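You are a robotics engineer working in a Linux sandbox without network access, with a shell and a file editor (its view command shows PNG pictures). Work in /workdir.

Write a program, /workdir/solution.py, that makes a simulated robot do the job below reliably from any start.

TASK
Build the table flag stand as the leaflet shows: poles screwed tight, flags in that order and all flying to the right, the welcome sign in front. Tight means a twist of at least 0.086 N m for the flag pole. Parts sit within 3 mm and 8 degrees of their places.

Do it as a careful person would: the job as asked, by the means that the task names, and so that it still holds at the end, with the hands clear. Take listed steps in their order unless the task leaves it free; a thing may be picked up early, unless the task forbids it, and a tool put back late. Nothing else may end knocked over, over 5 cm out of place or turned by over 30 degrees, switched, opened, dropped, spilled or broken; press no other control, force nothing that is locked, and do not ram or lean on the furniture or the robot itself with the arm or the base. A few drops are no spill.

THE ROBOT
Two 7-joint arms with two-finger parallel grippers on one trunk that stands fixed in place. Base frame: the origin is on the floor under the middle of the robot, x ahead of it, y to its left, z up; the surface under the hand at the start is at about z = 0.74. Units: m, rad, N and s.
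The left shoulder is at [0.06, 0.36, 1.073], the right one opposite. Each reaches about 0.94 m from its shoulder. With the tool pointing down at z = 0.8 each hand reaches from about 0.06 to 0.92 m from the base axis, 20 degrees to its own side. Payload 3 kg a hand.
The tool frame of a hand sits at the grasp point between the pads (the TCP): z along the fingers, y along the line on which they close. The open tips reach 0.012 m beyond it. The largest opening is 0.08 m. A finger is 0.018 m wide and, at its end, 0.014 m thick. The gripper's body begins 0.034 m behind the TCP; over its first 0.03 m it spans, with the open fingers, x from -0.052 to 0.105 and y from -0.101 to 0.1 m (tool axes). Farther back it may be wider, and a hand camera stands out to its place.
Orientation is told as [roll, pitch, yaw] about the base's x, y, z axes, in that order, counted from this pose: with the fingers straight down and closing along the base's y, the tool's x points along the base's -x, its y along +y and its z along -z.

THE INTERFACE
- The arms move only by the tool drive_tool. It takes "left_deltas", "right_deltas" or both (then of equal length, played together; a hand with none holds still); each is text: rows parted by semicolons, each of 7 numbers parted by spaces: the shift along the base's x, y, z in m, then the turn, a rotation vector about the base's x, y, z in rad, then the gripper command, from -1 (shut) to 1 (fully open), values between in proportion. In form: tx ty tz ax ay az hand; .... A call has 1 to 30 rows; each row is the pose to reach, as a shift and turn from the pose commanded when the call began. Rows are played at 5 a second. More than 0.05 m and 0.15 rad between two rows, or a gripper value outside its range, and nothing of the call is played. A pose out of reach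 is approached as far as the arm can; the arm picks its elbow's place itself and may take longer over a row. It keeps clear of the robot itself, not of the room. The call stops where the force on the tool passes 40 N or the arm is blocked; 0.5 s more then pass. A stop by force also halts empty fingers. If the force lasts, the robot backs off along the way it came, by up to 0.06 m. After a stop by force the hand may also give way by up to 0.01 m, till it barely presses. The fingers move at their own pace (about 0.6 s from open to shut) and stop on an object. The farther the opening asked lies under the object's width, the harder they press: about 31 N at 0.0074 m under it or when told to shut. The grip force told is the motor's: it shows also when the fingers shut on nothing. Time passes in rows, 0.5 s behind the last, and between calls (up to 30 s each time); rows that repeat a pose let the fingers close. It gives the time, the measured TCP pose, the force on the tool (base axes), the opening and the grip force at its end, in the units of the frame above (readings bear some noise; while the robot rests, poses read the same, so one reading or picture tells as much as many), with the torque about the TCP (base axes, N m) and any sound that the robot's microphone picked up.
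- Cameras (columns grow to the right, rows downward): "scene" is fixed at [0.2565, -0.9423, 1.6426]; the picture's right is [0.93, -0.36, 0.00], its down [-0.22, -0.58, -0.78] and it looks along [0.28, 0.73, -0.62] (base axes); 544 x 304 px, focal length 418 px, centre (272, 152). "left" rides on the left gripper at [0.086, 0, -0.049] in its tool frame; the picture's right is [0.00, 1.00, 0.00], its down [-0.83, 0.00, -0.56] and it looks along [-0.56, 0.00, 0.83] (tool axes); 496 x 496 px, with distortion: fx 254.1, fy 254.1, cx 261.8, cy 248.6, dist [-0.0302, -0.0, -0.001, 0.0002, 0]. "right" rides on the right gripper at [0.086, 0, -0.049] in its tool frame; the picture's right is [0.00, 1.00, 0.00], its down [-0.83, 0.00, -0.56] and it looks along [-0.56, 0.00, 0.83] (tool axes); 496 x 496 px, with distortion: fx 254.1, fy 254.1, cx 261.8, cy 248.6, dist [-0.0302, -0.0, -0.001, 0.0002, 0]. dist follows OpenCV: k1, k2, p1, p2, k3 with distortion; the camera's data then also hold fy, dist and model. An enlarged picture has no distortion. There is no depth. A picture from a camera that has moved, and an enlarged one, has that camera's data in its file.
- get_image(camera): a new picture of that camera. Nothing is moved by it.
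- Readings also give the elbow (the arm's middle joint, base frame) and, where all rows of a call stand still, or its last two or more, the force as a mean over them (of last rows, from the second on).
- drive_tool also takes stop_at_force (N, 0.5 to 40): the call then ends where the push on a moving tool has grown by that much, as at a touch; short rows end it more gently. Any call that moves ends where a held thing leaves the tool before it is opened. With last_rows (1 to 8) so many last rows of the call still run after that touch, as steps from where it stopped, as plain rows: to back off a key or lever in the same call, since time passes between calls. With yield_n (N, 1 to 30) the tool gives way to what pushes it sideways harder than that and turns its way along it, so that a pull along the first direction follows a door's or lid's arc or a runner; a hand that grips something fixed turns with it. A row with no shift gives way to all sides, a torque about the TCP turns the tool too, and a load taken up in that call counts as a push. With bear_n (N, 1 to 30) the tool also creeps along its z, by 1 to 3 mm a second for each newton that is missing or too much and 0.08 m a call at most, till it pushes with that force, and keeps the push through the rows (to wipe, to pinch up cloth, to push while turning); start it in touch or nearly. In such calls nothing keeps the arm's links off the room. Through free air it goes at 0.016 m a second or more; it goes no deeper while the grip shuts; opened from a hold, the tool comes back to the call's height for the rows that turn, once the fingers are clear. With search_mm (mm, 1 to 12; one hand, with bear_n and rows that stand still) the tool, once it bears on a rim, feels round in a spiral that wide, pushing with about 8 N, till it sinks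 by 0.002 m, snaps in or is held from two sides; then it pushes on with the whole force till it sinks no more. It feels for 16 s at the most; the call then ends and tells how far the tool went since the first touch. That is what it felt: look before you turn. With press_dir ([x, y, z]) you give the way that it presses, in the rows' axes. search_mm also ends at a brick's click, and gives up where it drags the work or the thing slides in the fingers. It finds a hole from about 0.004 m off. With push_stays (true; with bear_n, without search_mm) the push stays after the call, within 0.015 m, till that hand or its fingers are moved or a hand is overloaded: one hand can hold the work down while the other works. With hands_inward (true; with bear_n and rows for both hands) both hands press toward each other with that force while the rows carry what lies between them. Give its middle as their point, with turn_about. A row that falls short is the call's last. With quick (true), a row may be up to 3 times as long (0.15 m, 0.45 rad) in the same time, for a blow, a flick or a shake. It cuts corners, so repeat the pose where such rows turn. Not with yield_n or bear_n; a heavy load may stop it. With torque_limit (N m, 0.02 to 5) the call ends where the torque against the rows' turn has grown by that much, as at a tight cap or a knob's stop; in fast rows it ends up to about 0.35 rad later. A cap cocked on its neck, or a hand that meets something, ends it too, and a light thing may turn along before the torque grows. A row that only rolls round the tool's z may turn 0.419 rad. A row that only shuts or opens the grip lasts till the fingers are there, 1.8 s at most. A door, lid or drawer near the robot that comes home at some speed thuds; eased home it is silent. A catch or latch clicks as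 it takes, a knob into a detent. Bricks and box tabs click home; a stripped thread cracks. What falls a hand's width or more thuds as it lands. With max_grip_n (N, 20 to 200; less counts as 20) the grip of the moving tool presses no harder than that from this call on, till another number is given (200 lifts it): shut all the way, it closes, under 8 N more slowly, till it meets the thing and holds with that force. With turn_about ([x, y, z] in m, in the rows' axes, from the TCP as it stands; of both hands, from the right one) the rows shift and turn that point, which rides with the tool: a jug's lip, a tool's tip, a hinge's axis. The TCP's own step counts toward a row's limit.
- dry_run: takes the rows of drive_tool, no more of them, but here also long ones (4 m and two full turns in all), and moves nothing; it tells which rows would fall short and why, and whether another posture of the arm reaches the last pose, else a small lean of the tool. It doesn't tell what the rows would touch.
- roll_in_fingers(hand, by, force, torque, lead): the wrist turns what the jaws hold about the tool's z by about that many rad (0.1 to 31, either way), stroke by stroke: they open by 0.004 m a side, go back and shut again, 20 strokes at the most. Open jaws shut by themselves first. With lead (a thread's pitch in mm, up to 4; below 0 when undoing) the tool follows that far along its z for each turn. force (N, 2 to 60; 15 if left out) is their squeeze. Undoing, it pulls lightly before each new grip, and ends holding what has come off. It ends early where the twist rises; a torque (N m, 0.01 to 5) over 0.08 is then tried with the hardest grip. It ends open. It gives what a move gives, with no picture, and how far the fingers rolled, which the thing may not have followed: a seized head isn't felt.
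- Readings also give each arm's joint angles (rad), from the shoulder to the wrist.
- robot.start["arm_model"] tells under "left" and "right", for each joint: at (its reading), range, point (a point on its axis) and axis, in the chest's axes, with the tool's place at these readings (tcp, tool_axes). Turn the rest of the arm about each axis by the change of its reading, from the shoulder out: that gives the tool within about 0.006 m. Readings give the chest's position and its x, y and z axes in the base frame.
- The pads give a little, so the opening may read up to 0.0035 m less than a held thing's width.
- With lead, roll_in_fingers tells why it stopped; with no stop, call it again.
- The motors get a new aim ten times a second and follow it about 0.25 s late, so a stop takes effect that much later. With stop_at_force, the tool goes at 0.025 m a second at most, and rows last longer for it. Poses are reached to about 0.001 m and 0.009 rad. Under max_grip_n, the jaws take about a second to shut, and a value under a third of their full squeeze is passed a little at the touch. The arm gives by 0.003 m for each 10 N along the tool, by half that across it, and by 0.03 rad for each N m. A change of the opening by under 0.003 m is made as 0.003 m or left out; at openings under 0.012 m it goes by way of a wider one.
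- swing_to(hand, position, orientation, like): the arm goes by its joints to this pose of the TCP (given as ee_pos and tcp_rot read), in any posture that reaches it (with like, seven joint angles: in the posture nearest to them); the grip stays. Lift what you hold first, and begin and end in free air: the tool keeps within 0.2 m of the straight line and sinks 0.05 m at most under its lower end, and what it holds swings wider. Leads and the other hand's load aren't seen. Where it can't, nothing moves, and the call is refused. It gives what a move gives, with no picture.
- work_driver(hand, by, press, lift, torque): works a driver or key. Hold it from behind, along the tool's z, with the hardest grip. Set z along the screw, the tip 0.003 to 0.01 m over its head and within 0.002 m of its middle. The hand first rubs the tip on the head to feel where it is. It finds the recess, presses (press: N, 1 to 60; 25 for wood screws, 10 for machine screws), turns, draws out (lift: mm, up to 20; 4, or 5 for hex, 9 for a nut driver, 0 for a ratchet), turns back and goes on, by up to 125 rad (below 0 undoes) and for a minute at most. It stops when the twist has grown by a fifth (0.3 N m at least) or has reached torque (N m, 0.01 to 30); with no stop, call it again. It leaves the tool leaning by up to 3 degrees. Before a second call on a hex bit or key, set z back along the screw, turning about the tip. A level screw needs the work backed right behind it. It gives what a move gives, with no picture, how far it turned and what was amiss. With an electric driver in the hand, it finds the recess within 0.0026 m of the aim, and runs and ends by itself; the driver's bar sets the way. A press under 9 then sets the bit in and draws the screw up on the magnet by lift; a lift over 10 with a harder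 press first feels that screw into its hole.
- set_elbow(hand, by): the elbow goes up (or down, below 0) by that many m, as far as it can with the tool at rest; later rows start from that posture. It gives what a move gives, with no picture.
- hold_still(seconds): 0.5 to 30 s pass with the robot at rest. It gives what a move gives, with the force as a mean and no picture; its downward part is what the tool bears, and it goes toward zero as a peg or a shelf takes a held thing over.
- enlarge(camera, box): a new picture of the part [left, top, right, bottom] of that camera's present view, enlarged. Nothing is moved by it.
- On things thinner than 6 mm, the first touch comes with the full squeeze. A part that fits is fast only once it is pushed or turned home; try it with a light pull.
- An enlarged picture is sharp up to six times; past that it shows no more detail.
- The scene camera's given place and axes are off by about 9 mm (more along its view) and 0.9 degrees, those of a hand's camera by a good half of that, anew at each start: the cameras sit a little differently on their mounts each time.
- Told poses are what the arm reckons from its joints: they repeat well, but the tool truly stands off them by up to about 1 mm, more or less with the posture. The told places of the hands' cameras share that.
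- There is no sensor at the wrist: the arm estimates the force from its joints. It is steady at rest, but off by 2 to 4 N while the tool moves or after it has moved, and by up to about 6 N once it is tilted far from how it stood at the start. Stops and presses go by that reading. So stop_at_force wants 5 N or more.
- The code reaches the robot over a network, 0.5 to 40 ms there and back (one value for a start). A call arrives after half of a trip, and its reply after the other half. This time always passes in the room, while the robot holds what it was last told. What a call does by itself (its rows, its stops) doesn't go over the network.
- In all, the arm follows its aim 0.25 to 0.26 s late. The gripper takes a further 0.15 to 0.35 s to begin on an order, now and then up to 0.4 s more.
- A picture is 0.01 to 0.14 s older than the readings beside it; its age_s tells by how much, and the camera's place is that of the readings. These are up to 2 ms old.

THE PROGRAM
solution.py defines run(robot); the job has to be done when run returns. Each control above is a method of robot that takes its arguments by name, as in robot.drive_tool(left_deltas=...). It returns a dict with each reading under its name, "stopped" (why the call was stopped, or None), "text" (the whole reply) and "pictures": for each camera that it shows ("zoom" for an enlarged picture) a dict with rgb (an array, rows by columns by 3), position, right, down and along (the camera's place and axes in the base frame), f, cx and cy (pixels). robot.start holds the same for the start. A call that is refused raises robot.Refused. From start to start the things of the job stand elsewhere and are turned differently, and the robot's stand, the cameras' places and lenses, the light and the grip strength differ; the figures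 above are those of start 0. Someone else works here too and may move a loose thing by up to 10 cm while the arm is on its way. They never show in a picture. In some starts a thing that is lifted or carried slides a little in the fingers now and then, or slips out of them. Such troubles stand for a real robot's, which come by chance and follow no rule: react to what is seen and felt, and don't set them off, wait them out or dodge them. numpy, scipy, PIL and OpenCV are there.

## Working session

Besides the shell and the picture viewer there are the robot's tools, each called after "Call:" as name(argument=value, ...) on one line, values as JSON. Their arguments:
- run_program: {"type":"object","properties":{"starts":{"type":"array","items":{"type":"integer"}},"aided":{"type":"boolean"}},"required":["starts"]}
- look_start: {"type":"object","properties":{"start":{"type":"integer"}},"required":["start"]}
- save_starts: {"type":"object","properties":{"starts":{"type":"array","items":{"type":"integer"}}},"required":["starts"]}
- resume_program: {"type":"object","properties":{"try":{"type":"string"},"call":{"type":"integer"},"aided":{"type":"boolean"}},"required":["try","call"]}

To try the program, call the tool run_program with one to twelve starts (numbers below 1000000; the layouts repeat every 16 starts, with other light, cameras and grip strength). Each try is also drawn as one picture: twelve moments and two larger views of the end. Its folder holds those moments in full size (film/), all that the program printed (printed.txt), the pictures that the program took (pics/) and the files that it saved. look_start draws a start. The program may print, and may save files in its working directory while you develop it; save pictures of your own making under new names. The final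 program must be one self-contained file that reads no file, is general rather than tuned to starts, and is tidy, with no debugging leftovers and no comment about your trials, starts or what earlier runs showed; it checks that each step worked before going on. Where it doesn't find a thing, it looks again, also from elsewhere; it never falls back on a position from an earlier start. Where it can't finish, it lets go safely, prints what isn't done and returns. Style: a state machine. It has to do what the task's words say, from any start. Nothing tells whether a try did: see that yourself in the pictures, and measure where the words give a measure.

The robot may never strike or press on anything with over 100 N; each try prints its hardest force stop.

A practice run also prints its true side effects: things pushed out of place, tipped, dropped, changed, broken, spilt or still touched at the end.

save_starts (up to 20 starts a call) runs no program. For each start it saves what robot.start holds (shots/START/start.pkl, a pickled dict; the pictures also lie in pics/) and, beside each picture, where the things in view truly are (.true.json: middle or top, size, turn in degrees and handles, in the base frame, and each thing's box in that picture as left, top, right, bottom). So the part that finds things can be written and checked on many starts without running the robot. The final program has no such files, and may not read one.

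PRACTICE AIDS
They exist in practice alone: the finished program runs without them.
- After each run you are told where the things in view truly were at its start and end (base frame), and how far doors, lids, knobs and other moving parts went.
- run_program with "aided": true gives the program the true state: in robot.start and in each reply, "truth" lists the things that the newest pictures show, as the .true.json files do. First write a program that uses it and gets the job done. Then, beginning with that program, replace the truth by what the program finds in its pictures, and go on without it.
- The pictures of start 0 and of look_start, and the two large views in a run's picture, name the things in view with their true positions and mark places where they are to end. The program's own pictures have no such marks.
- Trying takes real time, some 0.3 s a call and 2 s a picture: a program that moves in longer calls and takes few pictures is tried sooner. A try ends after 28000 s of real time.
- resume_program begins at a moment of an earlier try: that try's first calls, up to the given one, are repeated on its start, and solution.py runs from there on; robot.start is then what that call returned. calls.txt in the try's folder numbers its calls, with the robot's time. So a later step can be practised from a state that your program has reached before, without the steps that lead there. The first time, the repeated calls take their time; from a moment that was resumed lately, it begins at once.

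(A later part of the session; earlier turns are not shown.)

```bash
cd /workdir && cat src/h_plan.py
```

```text
# ------------------------------------------------------------------ planning
# A grip is the pose of the tool in the frame of the part that it holds.

YAWS = np.radians(np.arange(0, 360, 15))
WIDE = {"rosette": 50 * MM, "pole": 26 * MM, "flag": 24 * MM, "finial": 32 * MM, "sign": 14 * MM}
CRUISE = TABLE + 0.26       # whatever is above this height passes over everything
SHUT_TIPS = skin([brick((-9, 9), (-14, 14), (-12, 12))], 2 * MM)
EASY = 2.0                  # an effort below this leaves room to spare


def grip_for(kind, yaw=0.0, pitch=0.0, along=0.0):
    tips = 12 * MM * math.cos(pitch) + 9 * MM * abs(math.sin(pitch))
    height = {"rosette": tips + 2 * MM, "pole": POLE_LENGTH - 16 * MM, "flag": FLAG_HEIGHT - 9 * MM,
              "finial": BALL_HEIGHT, "sign": SIGN_HEIGHT - 1 * MM}[kind]
    return Pose([along, 0, height], tool_frame(yaw, pitch))


def fitting_grips(kind):
    """The upright grips in which a part can be fitted."""
    return [grip_for(kind, yaw) for yaw in ((0,) if kind in ROUND else (0, math.pi))]


def fetching_grips(kind):
    """Grips that only serve to bring a part nearer: leaning ones, and those off the middle of a flat part."""
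    pitches = np.radians([0, 15, 25, 35, 45, -15, -25])
    if kind in ROUND:
        return [grip_for(kind, 0, pitch) for pitch in pitches]
    offsets = (0, 0.03, 0.05, 0.07) if kind == "flag" else (0, 0.02, 0.04, -0.02, -0.04)
    return [grip_for(kind, *way).raised(4 * MM) for way in itertools.product((0, math.pi), pitches, offsets)]


def deepened(grip):
    """A grip on a plate at several depths, each after the effort of what it lacks; a deep one bears a slide."""
    return [(40 * (0.018 - depth), grip.raised(-depth)) for depth in MM * np.array([18, 12, 6, 0])]


def holds(kind, pose, grip):
    """The poses in which the tool can hold a part that has this pose; a round part may be turned."""
    return [spun(pose, yaw) @ grip for yaw in (YAWS if kind in ROUND else (0,))]


def overhead(arm, pose, hang):
    """Where the tool cruises above a pose, with something that hangs this far below it."""
    return arm.pulled_in(Pose(at_height(pose.p, max(pose.p[2], CRUISE + hang)), pose.R))


def column(arm, pose, rise=0.05, hang=0.06):
    """Some of the poses on the way down to a pose, whose last part is plumb."""
    low = pose.raised(rise)
    way = overhead(arm, low, hang).p - low.p
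    return [pose, pose.raised(rise / 2), low] + [low.shifted(share * way) for share in (0.2, 0.45, 0.7)]


def cheapest(rated, nothing=(math.inf, None)):
    return min(rated, key=lambda item: item[0], default=nothing)


def easiest(arm, poses, opening, points, rise=0.05):
    """Of some poses of the tool, the one that is easiest to come down to, after its effort."""
    return cheapest((effort(arm, column(arm, pose, rise), opening, points), pose) for pose in poses if arm.slack(pose) > 0)


def withdrawn(pose, distance):
    """A leaning tool's pose, drawn back on the level."""
    return pose.shifted(-distance * unit(at_height(pose.R[:, 2], 0)))


def pushing(flag_pose, axes, lever_arm, gap):
    """The pose in which the tips of shut fingers leave a gap to the back of a flag's panel, at its top."""
    tips = SHUT_TIPS @ axes.T @ flag_pose.R
    height = -9 * MM - tips[:, 2].min()
    return Pose(flag_pose([lever_arm, gap - tips[tips[:, 2] + height < 2 * MM, 1].min(), FLAG_HEIGHT + height]), axes)


def backed(pose, distance):
    """A tool's pose, drawn back along its fingers."""
    return pose @ Pose([0, 0, -distance])


# The flags leave no room for an upright hand over the slot.  So the sign goes into the slot's mouth
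# leaning to the front, and the finger that it then rests on raises it until it drops in.
SIGN_LEAN = math.radians(44)
LEANING_SIGN = Pose([0, 1.6 * MM, -1.5 * MM], turn([SIGN_LEAN, 0, 0]))


def righting(slot, grip):
    """The poses in which the front one of the open fingers raises the leaning sign."""
    tip = np.array([0, -math.copysign(WIDE["sign"] / 2, grip.R[1, 1]), 12 * MM])
    poses = []
    for share in np.linspace(0, 1, 19):
        sign = slot @ Pose(LEANING_SIGN.p * (1, 1 - share, 1), turn([(1 - share) * SIGN_LEAN, 0, 0]))
        axes = slot.R @ turn([SIGN_LEAN + share * math.radians(9), 0, 0]) @ grip.R
        poses.append(Pose(sign([grip.p[0], -1.5 * MM, (23 + 5 * math.sqrt(share)) * MM]) - axes @ tip, axes))
    return poses


# A part that has fallen over is pinched wherever there is room.  Mostly the other hand then has to take it over.
PINCH_ROOM = 10 * MM        # by how much the fingers open wider than the part
HEAVINESS = {"pole": 25.0, "sign": 10.0}    # the effort for each metre that a part's middle lies beside its grip
SHUT_FINGERS = skin(box_pieces(finger_boxes(0.0)), 3 * MM)
FINE_SKINS = {kind: skin(SHAPES[kind], 2.5 * MM) for kind in STEPS}


def pinches(thing):
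    """Where a part can be pinched: a point, the line on which the fingers close, and its width there (mm)."""
    _, through, along = np.eye(3)
    if thing.kind == "flag":
        return ([((0, 0, z), through, 11.3) for z in (9, 28, 47)] + [((x, 0, 28), along, 56) for x in (0, 5)]
                + [((x, 0, z), through, 1.4) for x, z in ((30, 8), (55, 8), (30, 48), (55, 48), *itertools.product((77, 86), (8, 28, 48)))])
    if thing.kind == "sign":
        return [((x, 0, z), line, width) for x in (-48, -25, 0, 25, 48)
                for z, line, width in ((7, through, 3), (18, along, 36), (29, through, 3))]
    rings = {"rosette": [(5, 34)], "finial": [(1.5, 13.2), (22.8, 16)],
             "pole": [(15, 16), (45, 11.8), (60, 11.8), (75, 11.8), (90, 11.8), (105, 11.8), (169, 5.6)]}
    level = math.atan2(thing.pose.R[2, 1], thing.pose.R[2, 0])
    return [((0, 0, z), yawed(level + angle) @ through, width)
            for z, width in rings[thing.kind] for angle in (0, 0.3, -0.3, 0.8, -0.8, 1.57)]


def pinching_grips(thing, points):
    """Grips on a part as it lies, as deep as the points round it allow, each with the part's width and the depth it lacks."""
    down, points = -thing.pose.R[2], points[np.linalg.norm(points - thing.points.mean(0), axis=1) < 0.17]
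    for (point, line, width), angle in itertools.product(pinches(thing), np.radians([0, 12, -12, 25, -25, 38, -38, 50, -50])):
        along = turn(angle * line) @ unit(down - (down @ line) * line + 1e-9)
        if along @ down < 0.55:
            continue
        for lack in MM * np.array([0, 3, 6, 8] + [10.5] * (thing.kind == "sign")):
            grip = backed(Pose(MM * np.array(point), np.c_[np.cross(line, along), line, along]), lack)
            if box_gap(thing.pose @ backed(grip, 1.5 * MM), finger_boxes(width * MM + PINCH_ROOM), points) > 0.5 * MM:
                if box_gap(grip, finger_boxes((width + 1.6) * MM), FINE_SKINS[thing.kind], -1) > 0:
                    yield from ((spun(grip, yaw), width * MM, lack) for yaw in (0, math.pi))
                break


def lever(kind, pose, grip):
    """The effort of holding a part in a pose against its weight."""
    return HEAVINESS.get(kind, 3.0) * flat_distance(pose(probes(kind)[0]), pose(grip.p))


def stands(grip):
    """Whether a part can be stood on the table in this grip."""
    return grip.R[2, 2] < -0.67 and box_gap(grip, hand_boxes(0.03), floor=0.0) > 0.8 * MM


def plumb(grip):
    """Whether a part can be fitted in this grip."""
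    return grip.R[2, 2] < -0.99 and np.linalg.norm(grip.p[:2]) < 5 * MM


def taking_grips(kind, grip, width, room):
    """The grips in which a second hand can take over a part with so much room to spare, after their effort."""
    hand, rated = grip(skin(box_pieces(hand_boxes(width + PINCH_ROOM)) + box_pieces(finger_boxes(width)))), []
    for take, rise in itertools.product(fitting_grips(kind) + fetching_grips(kind), (0, 6 * MM * (kind == "finial"))):
        for pose in holds(kind, ORIGIN, backed(take, rise)):
            if -0.87 < pose.R[:, 2] @ grip.R[:, 2] < 0.65:
                gap = min(box_gap(backed(pose, back), hand_boxes(WIDE[kind]), hand, -1) for back in (0, 0.02, 0.05))
                if gap > room:
                    rated.append((2 * math.exp(-gap / 0.008) + 0.7 * (not plumb(take)) + pose.lean / 2 + 10 * abs(take.p[0]), pose))
    return sorted(rated, key=lambda item: item[0])


def flattened(thing):
    """A fallen part's pose, turned about its middle until it lies flat."""
    up, middle = thing.pose.R[2], probes(thing.kind)[0]
    flat = unit(up * ((1, 1, 0) if thing.kind in ROUND else (0, 1, 0)) + 1e-9)
    axis = np.cross(flat, up)
    return thing.pose @ Pose(middle, turn(axis * math.atan2(np.linalg.norm(axis), flat @ up) / (np.linalg.norm(axis) + 1e-9))) @ Pose(-middle)


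def footprint_depth(corners, points):
    """How far points lie inside the outline that some corners have, seen from above."""
    return -(np.c_[points[:, :2], np.ones(len(points))] @ ConvexHull(corners[:, :2]).equations.T).max(1)


def approach(arm, pose):
    """Some of the poses on the way to a pose, whose last part is along the fingers."""
    return [backed(pose, back) for back in (1.5 * MM, 0.015, 0.035)] + column(arm, backed(pose, 0.06), 0.0)[2:]


def push_starts(thing, ahead):
    """Poses in which shut fingers stand just behind a fallen part that they are to push, the plainest first."""
    middle, aside = thing.points.mean(0), np.cross(UP, ahead)
    leans = [np.zeros(3)] + [lean * yawed(heading) @ ahead for lean in (0.4, 0.75) for heading in YAWS[::3]]
    for lean, offset, height in itertools.product(leans, MM * np.array([0, 8, -8]), TABLE + MM * np.array([1, 17.5, 31.5, 45])):
        lane = thing.points[(np.abs((thing.points - middle) @ aside - offset) < 8 * MM) & (thing.points[:, 2] > height + MM)]
        for yaw in YAWS[::6] if len(lane) else ():
            axes = turn(lean) @ tool_frame(math.atan2(ahead[1], ahead[0]) + yaw)
            fingers = SHUT_FINGERS @ axes.T
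            level = height - fingers[:, 2].min()
            reach = (fingers[fingers[:, 2] + level < lane[:, 2].max() + 3 * MM] @ ahead).max()
            back = ((lane - middle) @ ahead).min() - reach - 5 * MM
            yield Pose(at_height(middle + offset * aside + back * ahead, level), axes)


def meetings(giver, grip, take):
    """Poses of a part between the arms in which the two hands that hold it lean toward each other."""
    axis = np.cross(grip.R[:, 2], take.R[:, 2])
    axis, angle = unit(axis), math.acos(grip.R[:, 2] @ take.R[:, 2])
    for z, x, y, share, heading in itertools.product((0.89, 0.98), (0.45, 0.52, 0.4, 0.6), (0, 0.12, -0.12),
                                                     (0.5, 0.75), (1.57, 1.1, 2.0)):
        down, ahead = turn(share * angle * axis) @ grip.R[:, 2], yawed(-giver.side * heading)[:, 0]
        axes = np.c_[np.cross(ahead, -UP), ahead, -UP] @ np.array([axis, np.cross(down, axis), down])
        yield Pose([x, y, z], axes) @ Pose(-(grip.p + take.p) / 2)


# How a part is to be taken.  It goes to its post, or only nearer if that is None;
# swing tells how far a flag has to be pushed round on its peg first.  For a fallen part,
# width tells how wide it is at the grasp, or end where the tool is to push it to.
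Plan = collections.namedtuple("Plan", "cost arm thing grasp post swing width end", defaults=[None] * 7)
NO_PLAN = Plan(math.inf)


class Planner:
    def __init__(self, scene, arms):
        self.scene, self.arms = scene, arms

    def grasp(self, arm, thing, grip, points):
        """The easiest pose of the tool for taking a part, after its effort."""
        poses = holds(thing.kind, thing.pose, grip)
        for other in self.scene.fallen():       # it must not get between the fingers
            poses = [pose for pose in poses if box_gap(pose, finger_boxes(0.0), other.points) > MM]
        return easiest(arm, poses, WIDE[thing.kind], points if thing.kind in ROUND else np.r_[points, thing.points])

    def delivery(self, arm, kind, grip, post, part=None):
        """The easiest pose of the tool with a part just over its seat, after its effort."""
        if kind == "sign":
            points = self.scene.points_later(part)
            leaning, poses = self.scene.slot @ LEANING_SIGN @ grip, righting(self.scene.slot, grip)
            cost = max(effort(arm, [leaning] + column(arm, backed(leaning, 0.06)), 3 * MM, points),
                       effort(arm, poses[::6] + column(arm, backed(poses[-1], 0.06)), WIDE[kind], points))
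            return cost / 3, leaning
        points = self.scene.points(part, *self.scene.on_post(post))
        poses = holds(kind, self.scene.seat(kind, post).raised(3 * MM), grip)
        return easiest(arm, poses, WIDE[kind], points, ENTRIES[kind] - SEATS[kind] + 20 * MM)

    def carry(self, arm, thing, grip, goal):
        """A way to a pose on which a held part, which could fall, stays as low as the things near it allow; None if it has no room."""
        points, track = self.scene.points(thing), arm.line(arm.pose, goal, 0.025)
        near = KDTree([pose.p[:2] for pose in [arm.pose] + track]).query(points[:, :2])[0] < 0.12 + abs(grip.p[0])
        hang = max(pose.p[2] - (pose @ grip.inverse())(SKINS[thing.kind])[:, 2].min() for pose in track)
        lowest = max(points[near, 2].max(initial=TABLE) + hang + 0.025, arm.pose.p[2], goal.p[2])
        for level in np.arange(lowest, CRUISE + hang, 0.04):
            first, last = (arm.pulled_in(Pose(at_height(pose.p, level), pose.R)) for pose in (arm.pose, goal))
            across = arm.line(first, last, 0.025)
            if effort(arm, across[1:-1:2] or across, arm.opening, points) < 1.5 * EASY:
                return arm.line(arm.pose, first, 0.025) + across + arm.line(last, goal, 0.025)
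        return None

    def direct(self, things, post):
        """The best plan to take one of some like parts straight to a post."""
        plans, kind = [], things[0].kind
        for arm, grip in itertools.product(self.arms, fitting_grips(kind)):
            delivery = self.delivery(arm, kind, grip, post, things[0] if len(things) == 1 else None)[0]
            for thing in things if delivery < math.inf else ():
                cost, grasp = self.grasp(arm, thing, grip, self.scene.points(thing))
                # Parts far to the right go first, while there are posts that the right arm reaches.
                first = 4 * (thing.pose.p[1] - min(other.pose.p[1] for other in things)) if kind != "pole" else 0.0
                plans.append(Plan(cost + delivery + min(first, 1.5), arm, thing, grasp, post))
        return cheapest(plans, NO_PLAN)

    def swings(self, thing):
        """The angles by which a flag in the rack can be swung toward the robot without striking anything."""
        rack, peg = self.scene.find("rack"), self.scene.peg_under(thing)
        if thing.kind != "flag" or peg is None:
            return []
        points = self.scene.points(thing, rack, peg)
        points = points[np.linalg.norm(points - thing.pose.p, axis=1) < 0.13]
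        free = []
        for swing in wrap(rack.pose.yaw - thing.pose.yaw - np.radians([20, 35, 50, 62, 74])):
            own = spun(thing.pose, swing).inverse()(points)
            if np.linalg.norm(own - np.clip(own, (0, 0, 0), (0.085, 0, FLAG_HEIGHT)), axis=1).min(initial=1) < 7 * MM:
                break
            free += [swing] if swing < -0.2 else []
        return free

    def fetch(self, things):
        """The best plan to bring one of some parts nearer."""
        plans = []
        for thing in things:
            points = self.scene.points(thing)
            for swing in [0.0] + self.swings(thing):
                swung, ways = Thing(thing.kind, spun(thing.pose, swing)), []
                for arm, grip in itertools.product(self.arms, fetching_grips(thing.kind)):
                    for lack, grip in deepened(grip) if thing.kind == "flag" and grip.p[0] else [(0.0, grip)]:
                        cost, grasp = self.grasp(arm, swung, grip, points)
                        ways.append(Plan(cost + lack + 15 * abs(grip.p[0]) + 0.7 * bool(swing), arm, thing, grasp, None, swing))
                plans.append(cheapest(ways))
        for plan in sorted((plan for plan in plans if plan.cost < math.inf), key=lambda it: it.cost):
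            if not plan.swing or self.swing_stroke(plan.thing, plan.swing)[0] < math.inf:
                return plan
        return NO_PLAN

    def next_move(self, things, post):
        """A plan that brings one of some standing parts to a post, or else nearer to it."""
        plan = self.direct(things, post) if things else NO_PLAN
        if plan.cost > 2 * EASY:
            fetch = self.fetch([thing for thing in things if not thing.fetched])
            if fetch.cost + 1.0 < plan.cost:
                return fetch
        return plan

    def post_for(self, arm, thing, grip):
        """A post that a held part can go to now, or None."""
        posts = self.scene.posts_for(thing) if thing.kind == self.scene.step and plumb(grip) else []
        return next((post for post in posts if self.delivery(arm, thing.kind, grip, post, thing)[0] < 2 * EASY), None)

    def rescue(self, thing, others=None):
        """The best plan to pick up a part that has fallen over."""
        others, plans = self.scene.points(thing) if others is None else others, []
        points = np.r_[others, thing.points]
        for (grip, width, lack), arm in itertools.product(pinching_grips(thing, others), self.arms):
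            grasp, weight = thing.pose @ grip, lever(thing.kind, thing.pose, grip)
            poses = approach(arm, grasp)
            cost = effort(arm, poses, width + PINCH_ROOM, points) if weight < 1.5 else math.inf
            if cost < math.inf:
                cost = max(cost, effort(arm, column(arm, poses[0])[1:], width, others))
                plans.append(Plan(cost + weight + 40 * lack + (not stands(grip)), arm, thing, grasp, width=width))
        for plan in sorted((plan for plan in plans if plan.cost < math.inf), key=lambda it: it.cost)[:40]:
            grip = thing.pose.inverse() @ plan.grasp
            if stands(grip) or taking_grips(thing.kind, grip, plan.width, 4 * MM):
                return plan
        return NO_PLAN

    def push_goals(self, thing, flat):
        """Where a fallen part can be pushed to on a straight way, the roomiest and nearest places first."""
        scene, corners, rated = self.scene, flat.corners, []
        props = [other for other in scene.things if footprint_depth(np.r_[corners, thing.corners], other.points).max() > -2 * MM]
        others, walls, level = scene.points(thing), scene.points(*props), corners[:, 2].min()
        walls = walls[(walls[:, 2] > level + 4 * MM) & (walls[:, 2] < level + 0.05)]
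        length_axis = flat.pose.R[:, 2 if thing.kind in ROUND else 0]
        for heading, length in itertools.product(YAWS, (0.03, 0.06, 0.09, 0.12, 0.15)):
            shift = length * yawed(heading) @ unit(at_height(length_axis, 0))
            midway, there = (scene.laid(thing.kind, flat.pose.shifted(share * shift)) for share in (0.5, 1))
            middle, above = there.points.mean(0), others[others[:, 2] > there.corners[:, 2].min() + 4 * MM]
            if (middle[0] > 0.37 and abs(middle[1]) < 0.5 and max(midway.top, there.top) < flat.top + MM
                    and footprint_depth(np.r_[corners, corners + shift], walls).max() < MM
                    and footprint_depth(there.corners, above).max() < 0):
                room = np.linalg.norm(above[:, :2] - middle[:2], axis=1) + ramp(above[:, 2] - middle[2], 0.04, 0.0) * 0.04
                rated.append((8 * length + 15 * max(middle[0] - 0.68, 0) - 40 * min(room.min(), 0.11), there))
        return sorted(rated, key=lambda item: item[0])

    def push(self, thing):
        """The best plan to push a fallen part to where it can be picked up."""
        others, flat = self.scene.points(thing), self.scene.laid(thing.kind, flattened(thing))
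        points, plans = np.r_[others, thing.points], []
        for rating, there in self.push_goals(thing, flat)[:24]:
            way, ways = at_height(there.pose.p - flat.pose.p, 0), []
            for start in push_starts(thing, unit(way)):
                if box_gap(backed(start, 1.5 * MM), hand_boxes(0.0), points[np.linalg.norm(points - start.p, axis=1) < 0.17]) > MM:
                    end = start.shifted(way + 5 * MM * unit(way))
                    course = [start.shifted(share * way) for share in np.linspace(0.15, 0.85, 6)]
                    ways += [(cost + effort(arm, approach(arm, start), 0.0, points), arm, thing, start, end) for arm in self.arms
                             if (cost := effort(arm, course + approach(arm, end), 0.0, others)) < math.inf]
                if sum(it[0] < math.inf for it in ways) > 8:
                    break
            if (best := cheapest(ways))[0] < math.inf:
                cost = best[0] / 2 + rating / 2 + min(self.rescue(there, others).cost, 10.0)
                plans.append(Plan(cost, *best[1:4], end=best[4]))
            if len(plans) > 3:
                break
        return cheapest(plans, NO_PLAN)

    def hand_over(self, giver, taker, thing, grip):
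        """The pose in which a held part is offered to the other hand, and that hand's grip."""
        points, width, kind = self.scene.points(thing), giver.opening, thing.kind
        hand, room = skin(box_pieces(hand_boxes(width)), 10 * MM), KDTree(points)
        best = math.inf, None, None
        for rating, take in taking_grips(kind, grip, width, MM)[:6]:
            for rank, pose in enumerate(meetings(giver, grip, take)):
                offer, grasp, own = pose @ grip, pose @ take, pose(SKINS[kind])
                cost = rating + 0.01 * rank + lever(kind, pose, take) / 2
                if cost + 1.2 > best[0] or own[:, 2].min() < TABLE + 0.03 or room.query(own)[0].min() < 0.03:
                    continue
                cost += effort(giver, column(giver, offer) + [backed(offer, 0.08), backed(offer, 0.15)], width, points)
                if cost < best[0]:
                    cost += effort(taker, [grasp @ Pose([0, y, -0.06]) for y in (-0.025, 0.025)]
                                   + column(taker, backed(grasp, 0.15)), WIDE[kind], np.r_[points, offer(hand)])
                    best = cheapest([best, (cost + effort(taker, [grasp], WIDE[kind], points) / 4, pose, take)])
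        if best[0] == math.inf:
            raise Trouble(f"the {kind} can't be handed over")
        return best[1:]

    def hemmed_in(self):
        """The parts that the erected poles and their flags would keep the arms from."""
        def blocked(thing):
            grips = fitting_grips("finial") if thing.kind == "finial" else fetching_grips("sign")
            points = self.scene.points_later(thing)
            return all(self.grasp(arm, thing, grip, points)[0] > EASY for arm in self.arms for grip in grips)

        return [thing for thing in self.scene.at_hand("finial", "sign") if not thing.fetched and blocked(thing)]

    def free_spots(self, thing):
        """Places on the bare table between the arms, the best first."""
        points = np.concatenate([self.scene.points(thing), self.scene.points_later(thing)])[:, :2]
        spots = [np.array([x, y, TABLE]) for x in np.arange(0.35, 0.72, 0.03) for y in np.arange(-0.3, 0.40, 0.03)]
        rooms = [np.linalg.norm(points - spot[:2], axis=1).min() for spot in spots]
        order = np.argsort([abs(spot[1]) + max(0.5 * (spot[0] - 0.42), 2.5 * (0.42 - spot[0])) - 3 * min(room, 0.08)
                            for spot, room in zip(spots, rooms)])
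        return [spots[k] for k in order if rooms[k] > 0.04]

    def put_down(self, arm, thing, grip):
        """The pose in which a held part is best left on the table, to go on from there with ease."""
        kind, now = thing.kind, self.scene.points(thing)
        then = self.scene.points_later(thing) if kind in ("finial", "sign") else now
        takers = [(taker, taking) for taker in self.arms for taking in fitting_grips(kind)]
        if kind not in ROUND:
            post = self.scene.posts_for(thing)[0]
            takers = [way for way in takers if self.delivery(way[0], kind, way[1], post, thing)[0] < 1.5 * EASY]
        best = math.inf, None
        for spot in self.free_spots(thing)[:60]:
            poses = [spun(Pose(spot), yaw) for yaw in YAWS]
            rated = [(easiest(arm, [pose @ grip], WIDE[kind], now)[0], pose) for pose in poses]
            for cost, pose in sorted(rated, key=lambda item: item[0])[:1 if kind in ROUND else 8]:
                there = Thing(kind, pose)
                if cost < best[0] and KDTree(now).query(there.points)[0].min() > 0.02 and there.points[:, 0].min() > 0.325:
                    onward = [self.grasp(taker, there, taking, then)[0] for taker, taking in takers]
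                    best = cheapest([best, (max(cost - 0.5, (max if kind in ROUND else min)(onward, default=9)), pose)])
            if best[0] < EASY:
                break
        if best[1] is None:
            raise Trouble(f"there is no room to put a {kind} down")
        return best[1]

    def lay_down(self, arm, thing, grip):
        """A pose of the upright tool just over the table, where there is room for the held part to fall over."""
        points = self.scene.points(thing)
        for spot in self.free_spots(thing):
            poses = [Pose(spot + 0.02 * UP, tool_frame(yaw)) for yaw in YAWS]
            poses = [pose for pose in poses if (own := (pose @ grip.inverse())(SKINS[thing.kind]))[:, 0].min() > 0.34
                     and KDTree(points[:, :2]).query(own[:, :2])[0].min() > 0.025]
            cost, pose = easiest(arm, poses, arm.opening + 2 * PINCH_ROOM, points)
            if cost < 1.5 * EASY:
                return pose
        raise Trouble(f"there is no room to lay a {thing.kind} down")

    def swing_stroke(self, flag, swing):
        """The arm that pushes a flag round on its peg and its poses, after their effort; the tool straightens on the way."""
        points, starts, rated = self.scene.points(flag), [], []
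        for arm, yaw, pitch, lever_arm in itertools.product(self.arms, np.radians(np.arange(0, 360, 7.5)),
                                                            np.radians([0, 15, 25, 35, -15, -22, -28, -35]), (0.06, 0.072)):
            start = pushing(flag.pose, tool_frame(yaw, pitch), lever_arm, 5 * MM)
            starts.append((easiest(arm, [start], 0.0, np.r_[points, flag.points])[0], arm, start, yaw, pitch, lever_arm))
        for cost, arm, start, yaw, pitch, lever_arm in sorted(starts, key=lambda item: item[0])[:40]:
            for straightening in (0.0, 0.5, 0.8) if cost < math.inf else ():
                poses = [pushing(spun(flag.pose, share * swing), tool_frame(yaw, pitch * (1 - share * straightening)), lever_arm, 0.0)
                         for share in np.linspace(0, 1, 13)]
                rated.append((cost + effort(arm, poses[4:12:4] + column(arm, poses[-1]), 0.0, points), arm, [start] + poses))
        return cheapest(rated, (math.inf, None, None))

    def viewpoint(self, part):
        """An arm, and a pose from which it can look at a mounted part."""
        points, rated = self.scene.points(), []
        for arm, grip in itertools.product(self.arms, fitting_grips(part.kind)):
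            if part.kind == "sign":
                poses = [backed(self.scene.slot @ LEANING_SIGN @ grip, 0.06)]
            else:
                poses = holds(part.kind, self.scene.seat(part.kind, part.post).raised(0.065), grip)
            rated.append((*easiest(arm, poses, WIDE[part.kind], points, 0.0), arm))
        cost, pose, arm = cheapest(rated)
        if cost == math.inf:
            raise Trouble(f"no arm can look at the {part.kind}")
        return arm, pose

    def regrasp(self, part):
        """An arm, and the pose in which it can take hold of a mounted part; a flag is taken by its panel."""
        points, seat, rated = self.scene.points(*self.scene.on_post(part.post)), self.scene.seat(part.kind, part.post), []
        for arm, grip in itertools.product(self.arms, fitting_grips(part.kind)):
            if part.kind == "flag":
                grip = grip.shifted([0.05, 0, 11 * MM])
                cost = effort(arm, column(arm, part.pose @ grip) + [seat @ grip], WIDE["flag"], self.scene.points(part))
                rated.append((cost, part.pose @ grip, arm))
            else:
                rated.append((*self.grasp(arm, part, grip, points), arm))
        cost, pose, arm = cheapest(rated)
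        if cost == math.inf:
            raise Trouble(f"no arm can take hold of the {part.kind}")
        return arm, pose

    def wrench_strokes(self, pole):
        """Arms and their tightening strokes, the easiest first.

        The tool leans far enough for its body to pass the pole's tip, with its camera below or above.
        """
        point, points = pole.pose.p + (SHOULDER_HEIGHT - 12 * MM) * UP, self.scene.points(pole)
        rated = []
        for arm, side, (yaw, pitch) in itertools.product(self.arms, np.radians(np.arange(-130, 131, 10)), ((0, -1.1), (math.pi, 1.35))):
            stroke = [Pose(point, tool_frame(arm.azimuth(point) + side + yaw - angle, pitch)) for angle in np.arange(0, 0.41, 0.05)]
            if max(arm.wrung(pose, math.pi) for pose in stroke[::4]) < 2.7:
                cost = effort(arm, stroke[::4] + column(arm, withdrawn(stroke[0], 0.06)), 30 * MM, points)
                cost += 5 * ramp(max(map(arm.forearm_roll, stroke[::4])), 2.4, 3.0) + 0.2 * abs(side)
                rated.append((cost + 0.5 * min(flat_distance(arm.pose.p, point), 0.3), arm, stroke))
        return [(arm, stroke) for cost, arm, stroke in sorted(rated, key=lambda item: item[0]) if cost < math.inf]
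```

```bash
cd /workdir && sed -n 1,290p src/j_work.py
```

```text
# ------------------------------------------------------------------ skills

# How far a part may shift (mm) and turn (mrad) in the fingers: across the pads, through them, and along its own z.
PLAY = {"rosette": (2, 0.3, 2, 5, 30, 0), "pole": (0.6, 0.3, 3, 5, 30, 0), "flag": (0.5, 0.3, 3, 5, 80, 40),
        "finial": (0.3, 0.3, 3, 15, 15, 0), "sign": (1, 0.5, 3, 10, 30, 3)}
FLAG_TURNS = (0.0, -0.15, 0.15, -0.3, 0.3)      # by which a flag may have turned on its peg or pole


class Worker:
    """The motions and measurements that the job is made of."""

    def __init__(self, robot):
        self.robot = robot
        self.arms = [Arm(robot, name) for name in HANDS]
        self.scene = Scene()
        self.planner = Planner(self.scene, self.arms)
        self.aim = None     # the arm that was sent somewhere last, and the pose
        self.load = None    # the part that is held
        self.holder = None  # the arm that holds it
        self.grip = None
        self.fumbles = 0    # the setbacks since it was taken

    @property
    def load_pose(self):
        return self.holder.pose @ self.grip.inverse()

    # -------- getting about

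    def hang(self, arm):
        """How far below the tool's point the hand and its load can reach."""
        if arm is not self.holder:
            return 0.06
        return max(0.06, np.linalg.norm(SKINS[self.load.kind] - self.grip.p, axis=1).max())

    def make_way(self, arm):
        for other in self.arms:
            if other is not arm:
                self.park(other)

    def travel(self, arm, goal):
        """Goes to a pose on a low way, if that has room, else over everything."""
        self.make_way(arm)
        self.aim = arm, goal
        if arm is self.holder:
            poses = self.planner.carry(arm, self.load, self.grip, goal)
        else:
            poses = arm.line(arm.pose, goal, Arm.NEAR)
            if flat_distance(arm.pose.p, goal.p) > 0.15 or effort(arm, poses, arm.asked, self.scene.points()) > EASY:
                poses = None
        arm.follow((poses or self.swing_over(arm, goal)) + [goal])

    def swing_over(self, arm, goal):
        """Rises and swings over everything until it stands above a pose.  Returns the way down to it."""
        first, last = (overhead(arm, pose, self.hang(arm)) for pose in (arm.pose, goal))
        stop = arm.play(arm.line(arm.pose, first, 0.025) + arm.line(first, arm.upright(first), Arm.TRAVEL))
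        if arm.pose.p[2] < first.p[2] - 0.02:
            raise Trouble(f"the {arm.name} arm could not rise ({stop})")
        arm.swing_to(arm.upright(last))
        return arm.line(arm.pose, last, Arm.TRAVEL) + arm.line(last, goal, 0.025)

    def aloft(self, arm, x, y, yaw=0.0):
        """Goes to a pose high over the table, unless it is there."""
        goal = arm.upright(overhead(arm, Pose([x, y, 1.12], tool_frame(yaw)), self.hang(arm)))
        if np.linalg.norm(arm.pose.p - goal.p) > 0.01:
            self.swing_over(arm, goal)

    def park(self, arm):
        wall = self.scene.wall[0, 1] if len(self.scene.wall) else 0.56
        self.aloft(arm, 0.36, min(0.6 * arm.side, wall - 0.16))

    def back_off(self, arm):
        """Takes the hand a little way out of whatever it was doing."""
        if arm.asked == 0 and not arm.loaded:
            arm.jaws(min(arm.opening + 16 * MM, Arm.OPEN))
        if arm.pose.p[2] < CRUISE + 0.11:
            away = arm.pose.raised(0.09) if arm.loaded and arm.pose.lean < 0.7 else backed(arm.pose, 0.09)
            arm.play(arm.line(arm.pose, away, 8 * MM))

    # -------- measuring

    def screens(self, views, thing):
        """The pieces of other things that may hide a thing, or be taken for it."""
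        def distances(other):
            return np.linalg.norm(other.points.mean(0) - [view.eye.p for view in views], axis=1)

        return [piece for other in self.scene.things if other is not thing and other.kind not in FIXTURES + ("peg",)
                and (other.golden and thing.golden or any(distances(other) < distances(thing))) for piece in other.pieces]

    def measure(self, views, thing, spread, reach, screens=None, guesses=None, pivot=ORIGIN, shape=None):
        """A thing's pose in some pictures, from the best of some guesses; Trouble if it isn't there."""
        screens, fits = self.screens(views, thing) if screens is None else screens, []
        for guess in guesses or [thing.pose]:
            fits.append(fit(views, shape or thing.shape, guess, thing.feature, spread, reach, screens, pivot))
            if fits[-1][1] > 0.95 and thing.kind != "sign":
                break
        pose, quality = max(fits, key=lambda found: found[1])
        thing.doubts = 0 if quality >= 0.5 else thing.doubts + 1
        if thing.doubts:
            raise Trouble(f"a {thing.kind} is not where it was expected")
        return pose

    def sight(self, arm, thing, reach):
        """Measures a standing thing from where the hand is."""
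        points = thing.points
        view = arm.look(points[points[:, 2] > points[:, 2].max() - 0.06], reach + (3 if thing.kind in ROUND else 12) * MM)
        spread = {"flag": (8, 8, 0.3, 3, 3, 100), "sign": (8, 8, 0.3, 3, 0, 20),
                  "pole": (5, 5, 0.3, 8, 8, 0)}.get(thing.kind, (8, 8, 0.2, 0, 0, 0))
        if thing.post is not None:      # its place is known, but it may sit too high
            spread = (1.5, 1.5, 3) + spread[3:]
        turns = {"flag": FLAG_TURNS, "sign": np.arange(-4, 5) * 0.025}.get(thing.kind, (0.0,))
        shape = SIGN_EDGE if thing.kind == "sign" else thing.shape
        peg = self.scene.peg_under(thing) if thing.kind == "flag" else None
        thing.pose = self.measure([view], thing, spread, reach, guesses=[spun(thing.pose, angle) for angle in turns], shape=shape)
        if peg:
            peg.pose = Pose(thing.pose.p)

    def sight_post(self, view, target):
        """Measures where a post stands, by its flag if it has one and then by its topmost part."""
        scene, post = self.scene, target.post
        flag = scene.find("flag", post)
        screens = [piece for other in scene.things if other.post != post and other.golden or other is self.load
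                   for piece in other.pieces]
        if flag:
            found = self.measure([view], flag, (6, 6, 0.2, 0, 0, 60), 8 * MM, screens)
            scene.shift_post(post, found.p - flag.pose.p)
            flag.pose = found
            screens += flag.pieces
        tip = POLE_LENGTH * UP if target.kind == "pole" else np.zeros(3)
        lean = 3 if target.kind == "pole" else 0
        found = self.measure([view], target, (6, 6, 0.05, lean, lean, 0), (2 if flag else 8) * MM, screens, pivot=Pose(tip))
        scene.shift_post(post, found(tip) - target.pose(tip))

    def fit_load(self, views, axis, turns, play, shape, screens):
        """Measures how the held part sits in the fingers; it may have slid along an axis, and turned between the pads."""
        tool, part = self.holder.pose, self.load
        across = unit(np.cross(tool.R[:, 1], axis))
        frame = Pose(tool.p, np.c_[across, np.cross(axis, across), axis])
        own, fits = frame.inverse() @ self.load_pose, []
        for slide, (pitch, yaw) in itertools.product((0, 6 * MM, 12 * MM), turns):
            guess = frame.nudged([0, 0, -slide, 0, pitch, yaw]) @ own
            left_out = [guess(piece) for piece in part.shape[len(shape):]]
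            pose, quality = fit(views, shape, guess, part.feature, play, 6 * MM, screens + left_out, own.inverse())
            fits.append((quality - 0.1 * bool(fits), pose))
            if fits[-1][0] > 0.85:
                break
        quality, pose = max(fits, key=lambda found: found[0])
        if quality < 0.5:
            raise Trouble(f"the {part.kind} has shifted in the fingers")
        part.pose, self.grip = pose, pose.inverse() @ tool

    def check_load(self, views):
        """Measures the held part in pictures of its own hand."""
        part, turns = self.load, [(0, 0)]
        part.pose = self.load_pose
        if part.kind == "flag":
            droop = np.sign(-self.grip.R[1, 1] * (self.grip.p[0] - 0.045))
            turns = list(itertools.product((0, 0.15 * droop, 0.3 * droop), (0, -0.06, 0.06)))
        shape = part.shape[:1] if part.kind == "finial" else part.shape     # the ball mirrors the hand, and has no clear outline
        self.fit_load(views, part.pose.R[:, 2], turns, PLAY[part.kind], shape, self.screens(views, part))

    def look_round(self, arm, points):
        """Pictures of some points under the hand: from where it is and, if it has room to turn, from the side."""
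        views, room = [arm.look(points, 8 * MM)], self.scene.points()
        ways = [arm.line(arm.pose, spun(arm.pose, angle), Arm.NEAR) for angle in (1.3, -1.3, 0.8, -0.8)]
        cost, way = cheapest((effort(arm, way[::-3], arm.asked, room) - len(way) / 5, way) for way in ways)
        if cost < EASY:
            arm.follow(way)
            views.append(arm.look(points, 8 * MM))
        return views

    def check_seat(self, arm, part):
        """Measures a mounted part under the hand.  Returns how far it is too high, and turned."""
        seat = self.scene.seat(part.kind, part.post)
        if part.kind == "sign":
            views, shape, screens = [self.sight_slot(arm, part)], SIGN_IN_SLOT, []
            part.pose, spread = self.scene.seat(part.kind, part.post), (1, 0.4, 3, 80, 20, 3)
        else:
            views, shape, screens = self.look_round(arm, np.r_[part.points, seat(SKINS[part.kind])]), part.shape, None
            play, lean = (0.5, 2)[len(views) - 1], {"pole": 4, "flag": 10, "finial": 25}.get(part.kind, 0)
            spread = (play, play, 3, lean, lean, 80 * (part.kind == "flag"))
        places = [part.pose] + [Pose(seat.p, part.pose.R)] * int(part.pose.p[2] > seat.p[2] + 4 * MM)
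        guesses = [spun(pose, angle) for pose in places for angle in (FLAG_TURNS if part.kind == "flag" else (0,))]
        found = self.measure(views, part, spread, 6 * MM, screens, guesses, shape=shape)
        part.pose = Pose(found.p, yawed(found.yaw))
        return found.p[2] - seat.p[2], 0.0 if part.kind in ROUND else wrap(found.yaw - seat.yaw)

    def look_at_load(self):
        points = self.load_pose(SKINS[self.load.kind])
        return self.holder.look(np.r_[points, points - 10 * MM * UP], 10 * MM)

    def vantage(self, arm, poses, target):
        """Of some poses of the tool, a free one from which the target and the load show against a plain background."""
        tip = target.points[target.points[:, 2].argmax()]
        golden = np.concatenate([thing.points for thing in self.scene.things
                                 if thing.golden and thing is not self.load and thing.post != target.post])
        points = self.scene.points(self.load)

        def cost(pose):
            eye = (pose @ MOUNT).p
            rays = (golden - eye) / np.linalg.norm(golden - eye, axis=1, keepdims=True)
            apart = [np.linalg.norm(rays - unit(point - eye), axis=1).min() for point in (tip, (pose @ self.grip.inverse()).p)]
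            return effort(arm, [pose], arm.asked, points) + 3 * math.exp(-apart[0] / 0.04) + 2 * math.exp(-apart[1] / 0.06)

        return min(poses, key=cost)

    # -------- taking and leaving

    def come_down(self, arm, goal, height):
        """Comes to a pose from straight above, ready to stop at a touch."""
        arm.move(goal.raised(height))
        for force in (9, 12):
            if not arm.feel(goal.p - arm.pose.p, Arm.GENTLE, force):
                return arm.settle(goal, 0.6 * MM)
        raise Trouble("the fingers met something on their way down")

    def grasp(self, arm, thing, grasp):
        """Looks at a part from close by and shuts the fingers on it."""
        grip, expected = thing.pose.inverse() @ grasp, thing.pose
        arm.asked = WIDE[thing.kind]
        self.travel(arm, arm.pulled_in(grasp.raised(0.055)))
        self.sight(arm, thing, 14 * MM)
        if thing.kind == "pole":
            tip = POLE_LENGTH * UP
            thing.pose = Pose(thing.pose(tip) - tip, expected.R)
        grasp = Pose(thing.pose.p, yawed(thing.pose.yaw)) @ grip
        self.come_down(arm, grasp, thing.points[:, 2].max() - grasp.p[2] + 20 * MM)
        self.shut_on(arm, thing, grip, grasp)

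    def shut_on(self, arm, thing, grip, grasp):
        """Shuts the fingers, which have been brought to a grasp, and makes the part their load."""
        if arm.jaws(0.0):       # the tips have caught on the floor
            arm.move(backed(arm.pose, MM))
            arm.jaws(0.0)
        if not arm.holds():
            thing.doubts += thing is not self.load
            raise Trouble(f"the fingers missed the {thing.kind}")
        if self.holder:
            self.holder.loaded = False
        self.grip = grip @ Pose(grasp.inverse()(arm.pose.p) * (1, 0, 1))     # the pads centre the part
        self.load, self.holder, self.fumbles, arm.loaded = thing, arm, 0, True

    def take(self, arm, thing, grasp):
        self.grasp(arm, thing, grasp)
        arm.move(arm.pose.raised({"flag": 0.05, "pole": 0.04, "sign": 0.02}.get(thing.kind, 0.03)), 8 * MM)
        if thing.kind != "sign":
            self.check_load([self.look_at_load()])

    def unload(self, pose, post=None):
        """Notes that the held part now rests at a pose, on the table or on a post."""
        self.load.pose, self.load.post, self.holder.loaded = pose, post, False
        self.load = self.holder = self.grip = None

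    def lose_load(self):
        """Notes that the held part has gone down from where it was: onto its post, or astray."""
        part = self.load
        self.unload(self.load_pose)
        part.post, part.fetched, part.pushes = self.scene.post_under(part), False, 0
        if part.post is None:
            part.pose, part.doubts = part.pose.raised(TABLE - part.points[:, 2].min()), 1
        else:
            part.pose = self.scene.seat(part.kind, part.post)

    def check_hold(self):
        arm = self.holder
        arm.loaded = False
        arm.jaws(0.0)
        arm.loaded = arm.holds()
        if not arm.loaded:
            self.lose_load()

    def lower(self, level, step):
        """Lowers the held part until its foot is at a level, or rests on something.  Returns what is missing."""
        for force in (8, 11):
            way = self.load_pose.p[2] - level
            if way > 0.8 * MM:
                self.holder.feel(-way * UP, step, force)
        return self.load_pose.p[2] - level

    def put_down(self):
        """Stands the held part on the table, where it can be taken again for its post."""
        arm, part = self.holder, self.load
        pose = self.planner.put_down(arm, part, self.grip)
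        over = pose.raised(0.035 + abs(self.grip.p[0]) / 2)     # a plate that is held off its middle may droop
        self.travel(arm, over @ self.grip)
        if part.kind != "sign":
            self.check_load([self.look_at_load()])
        arm.move(over.raised(-0.01) @ self.grip, 8 * MM)
        if self.lower(TABLE + 5 * MM, 2 * MM) < 2 * MM:
```

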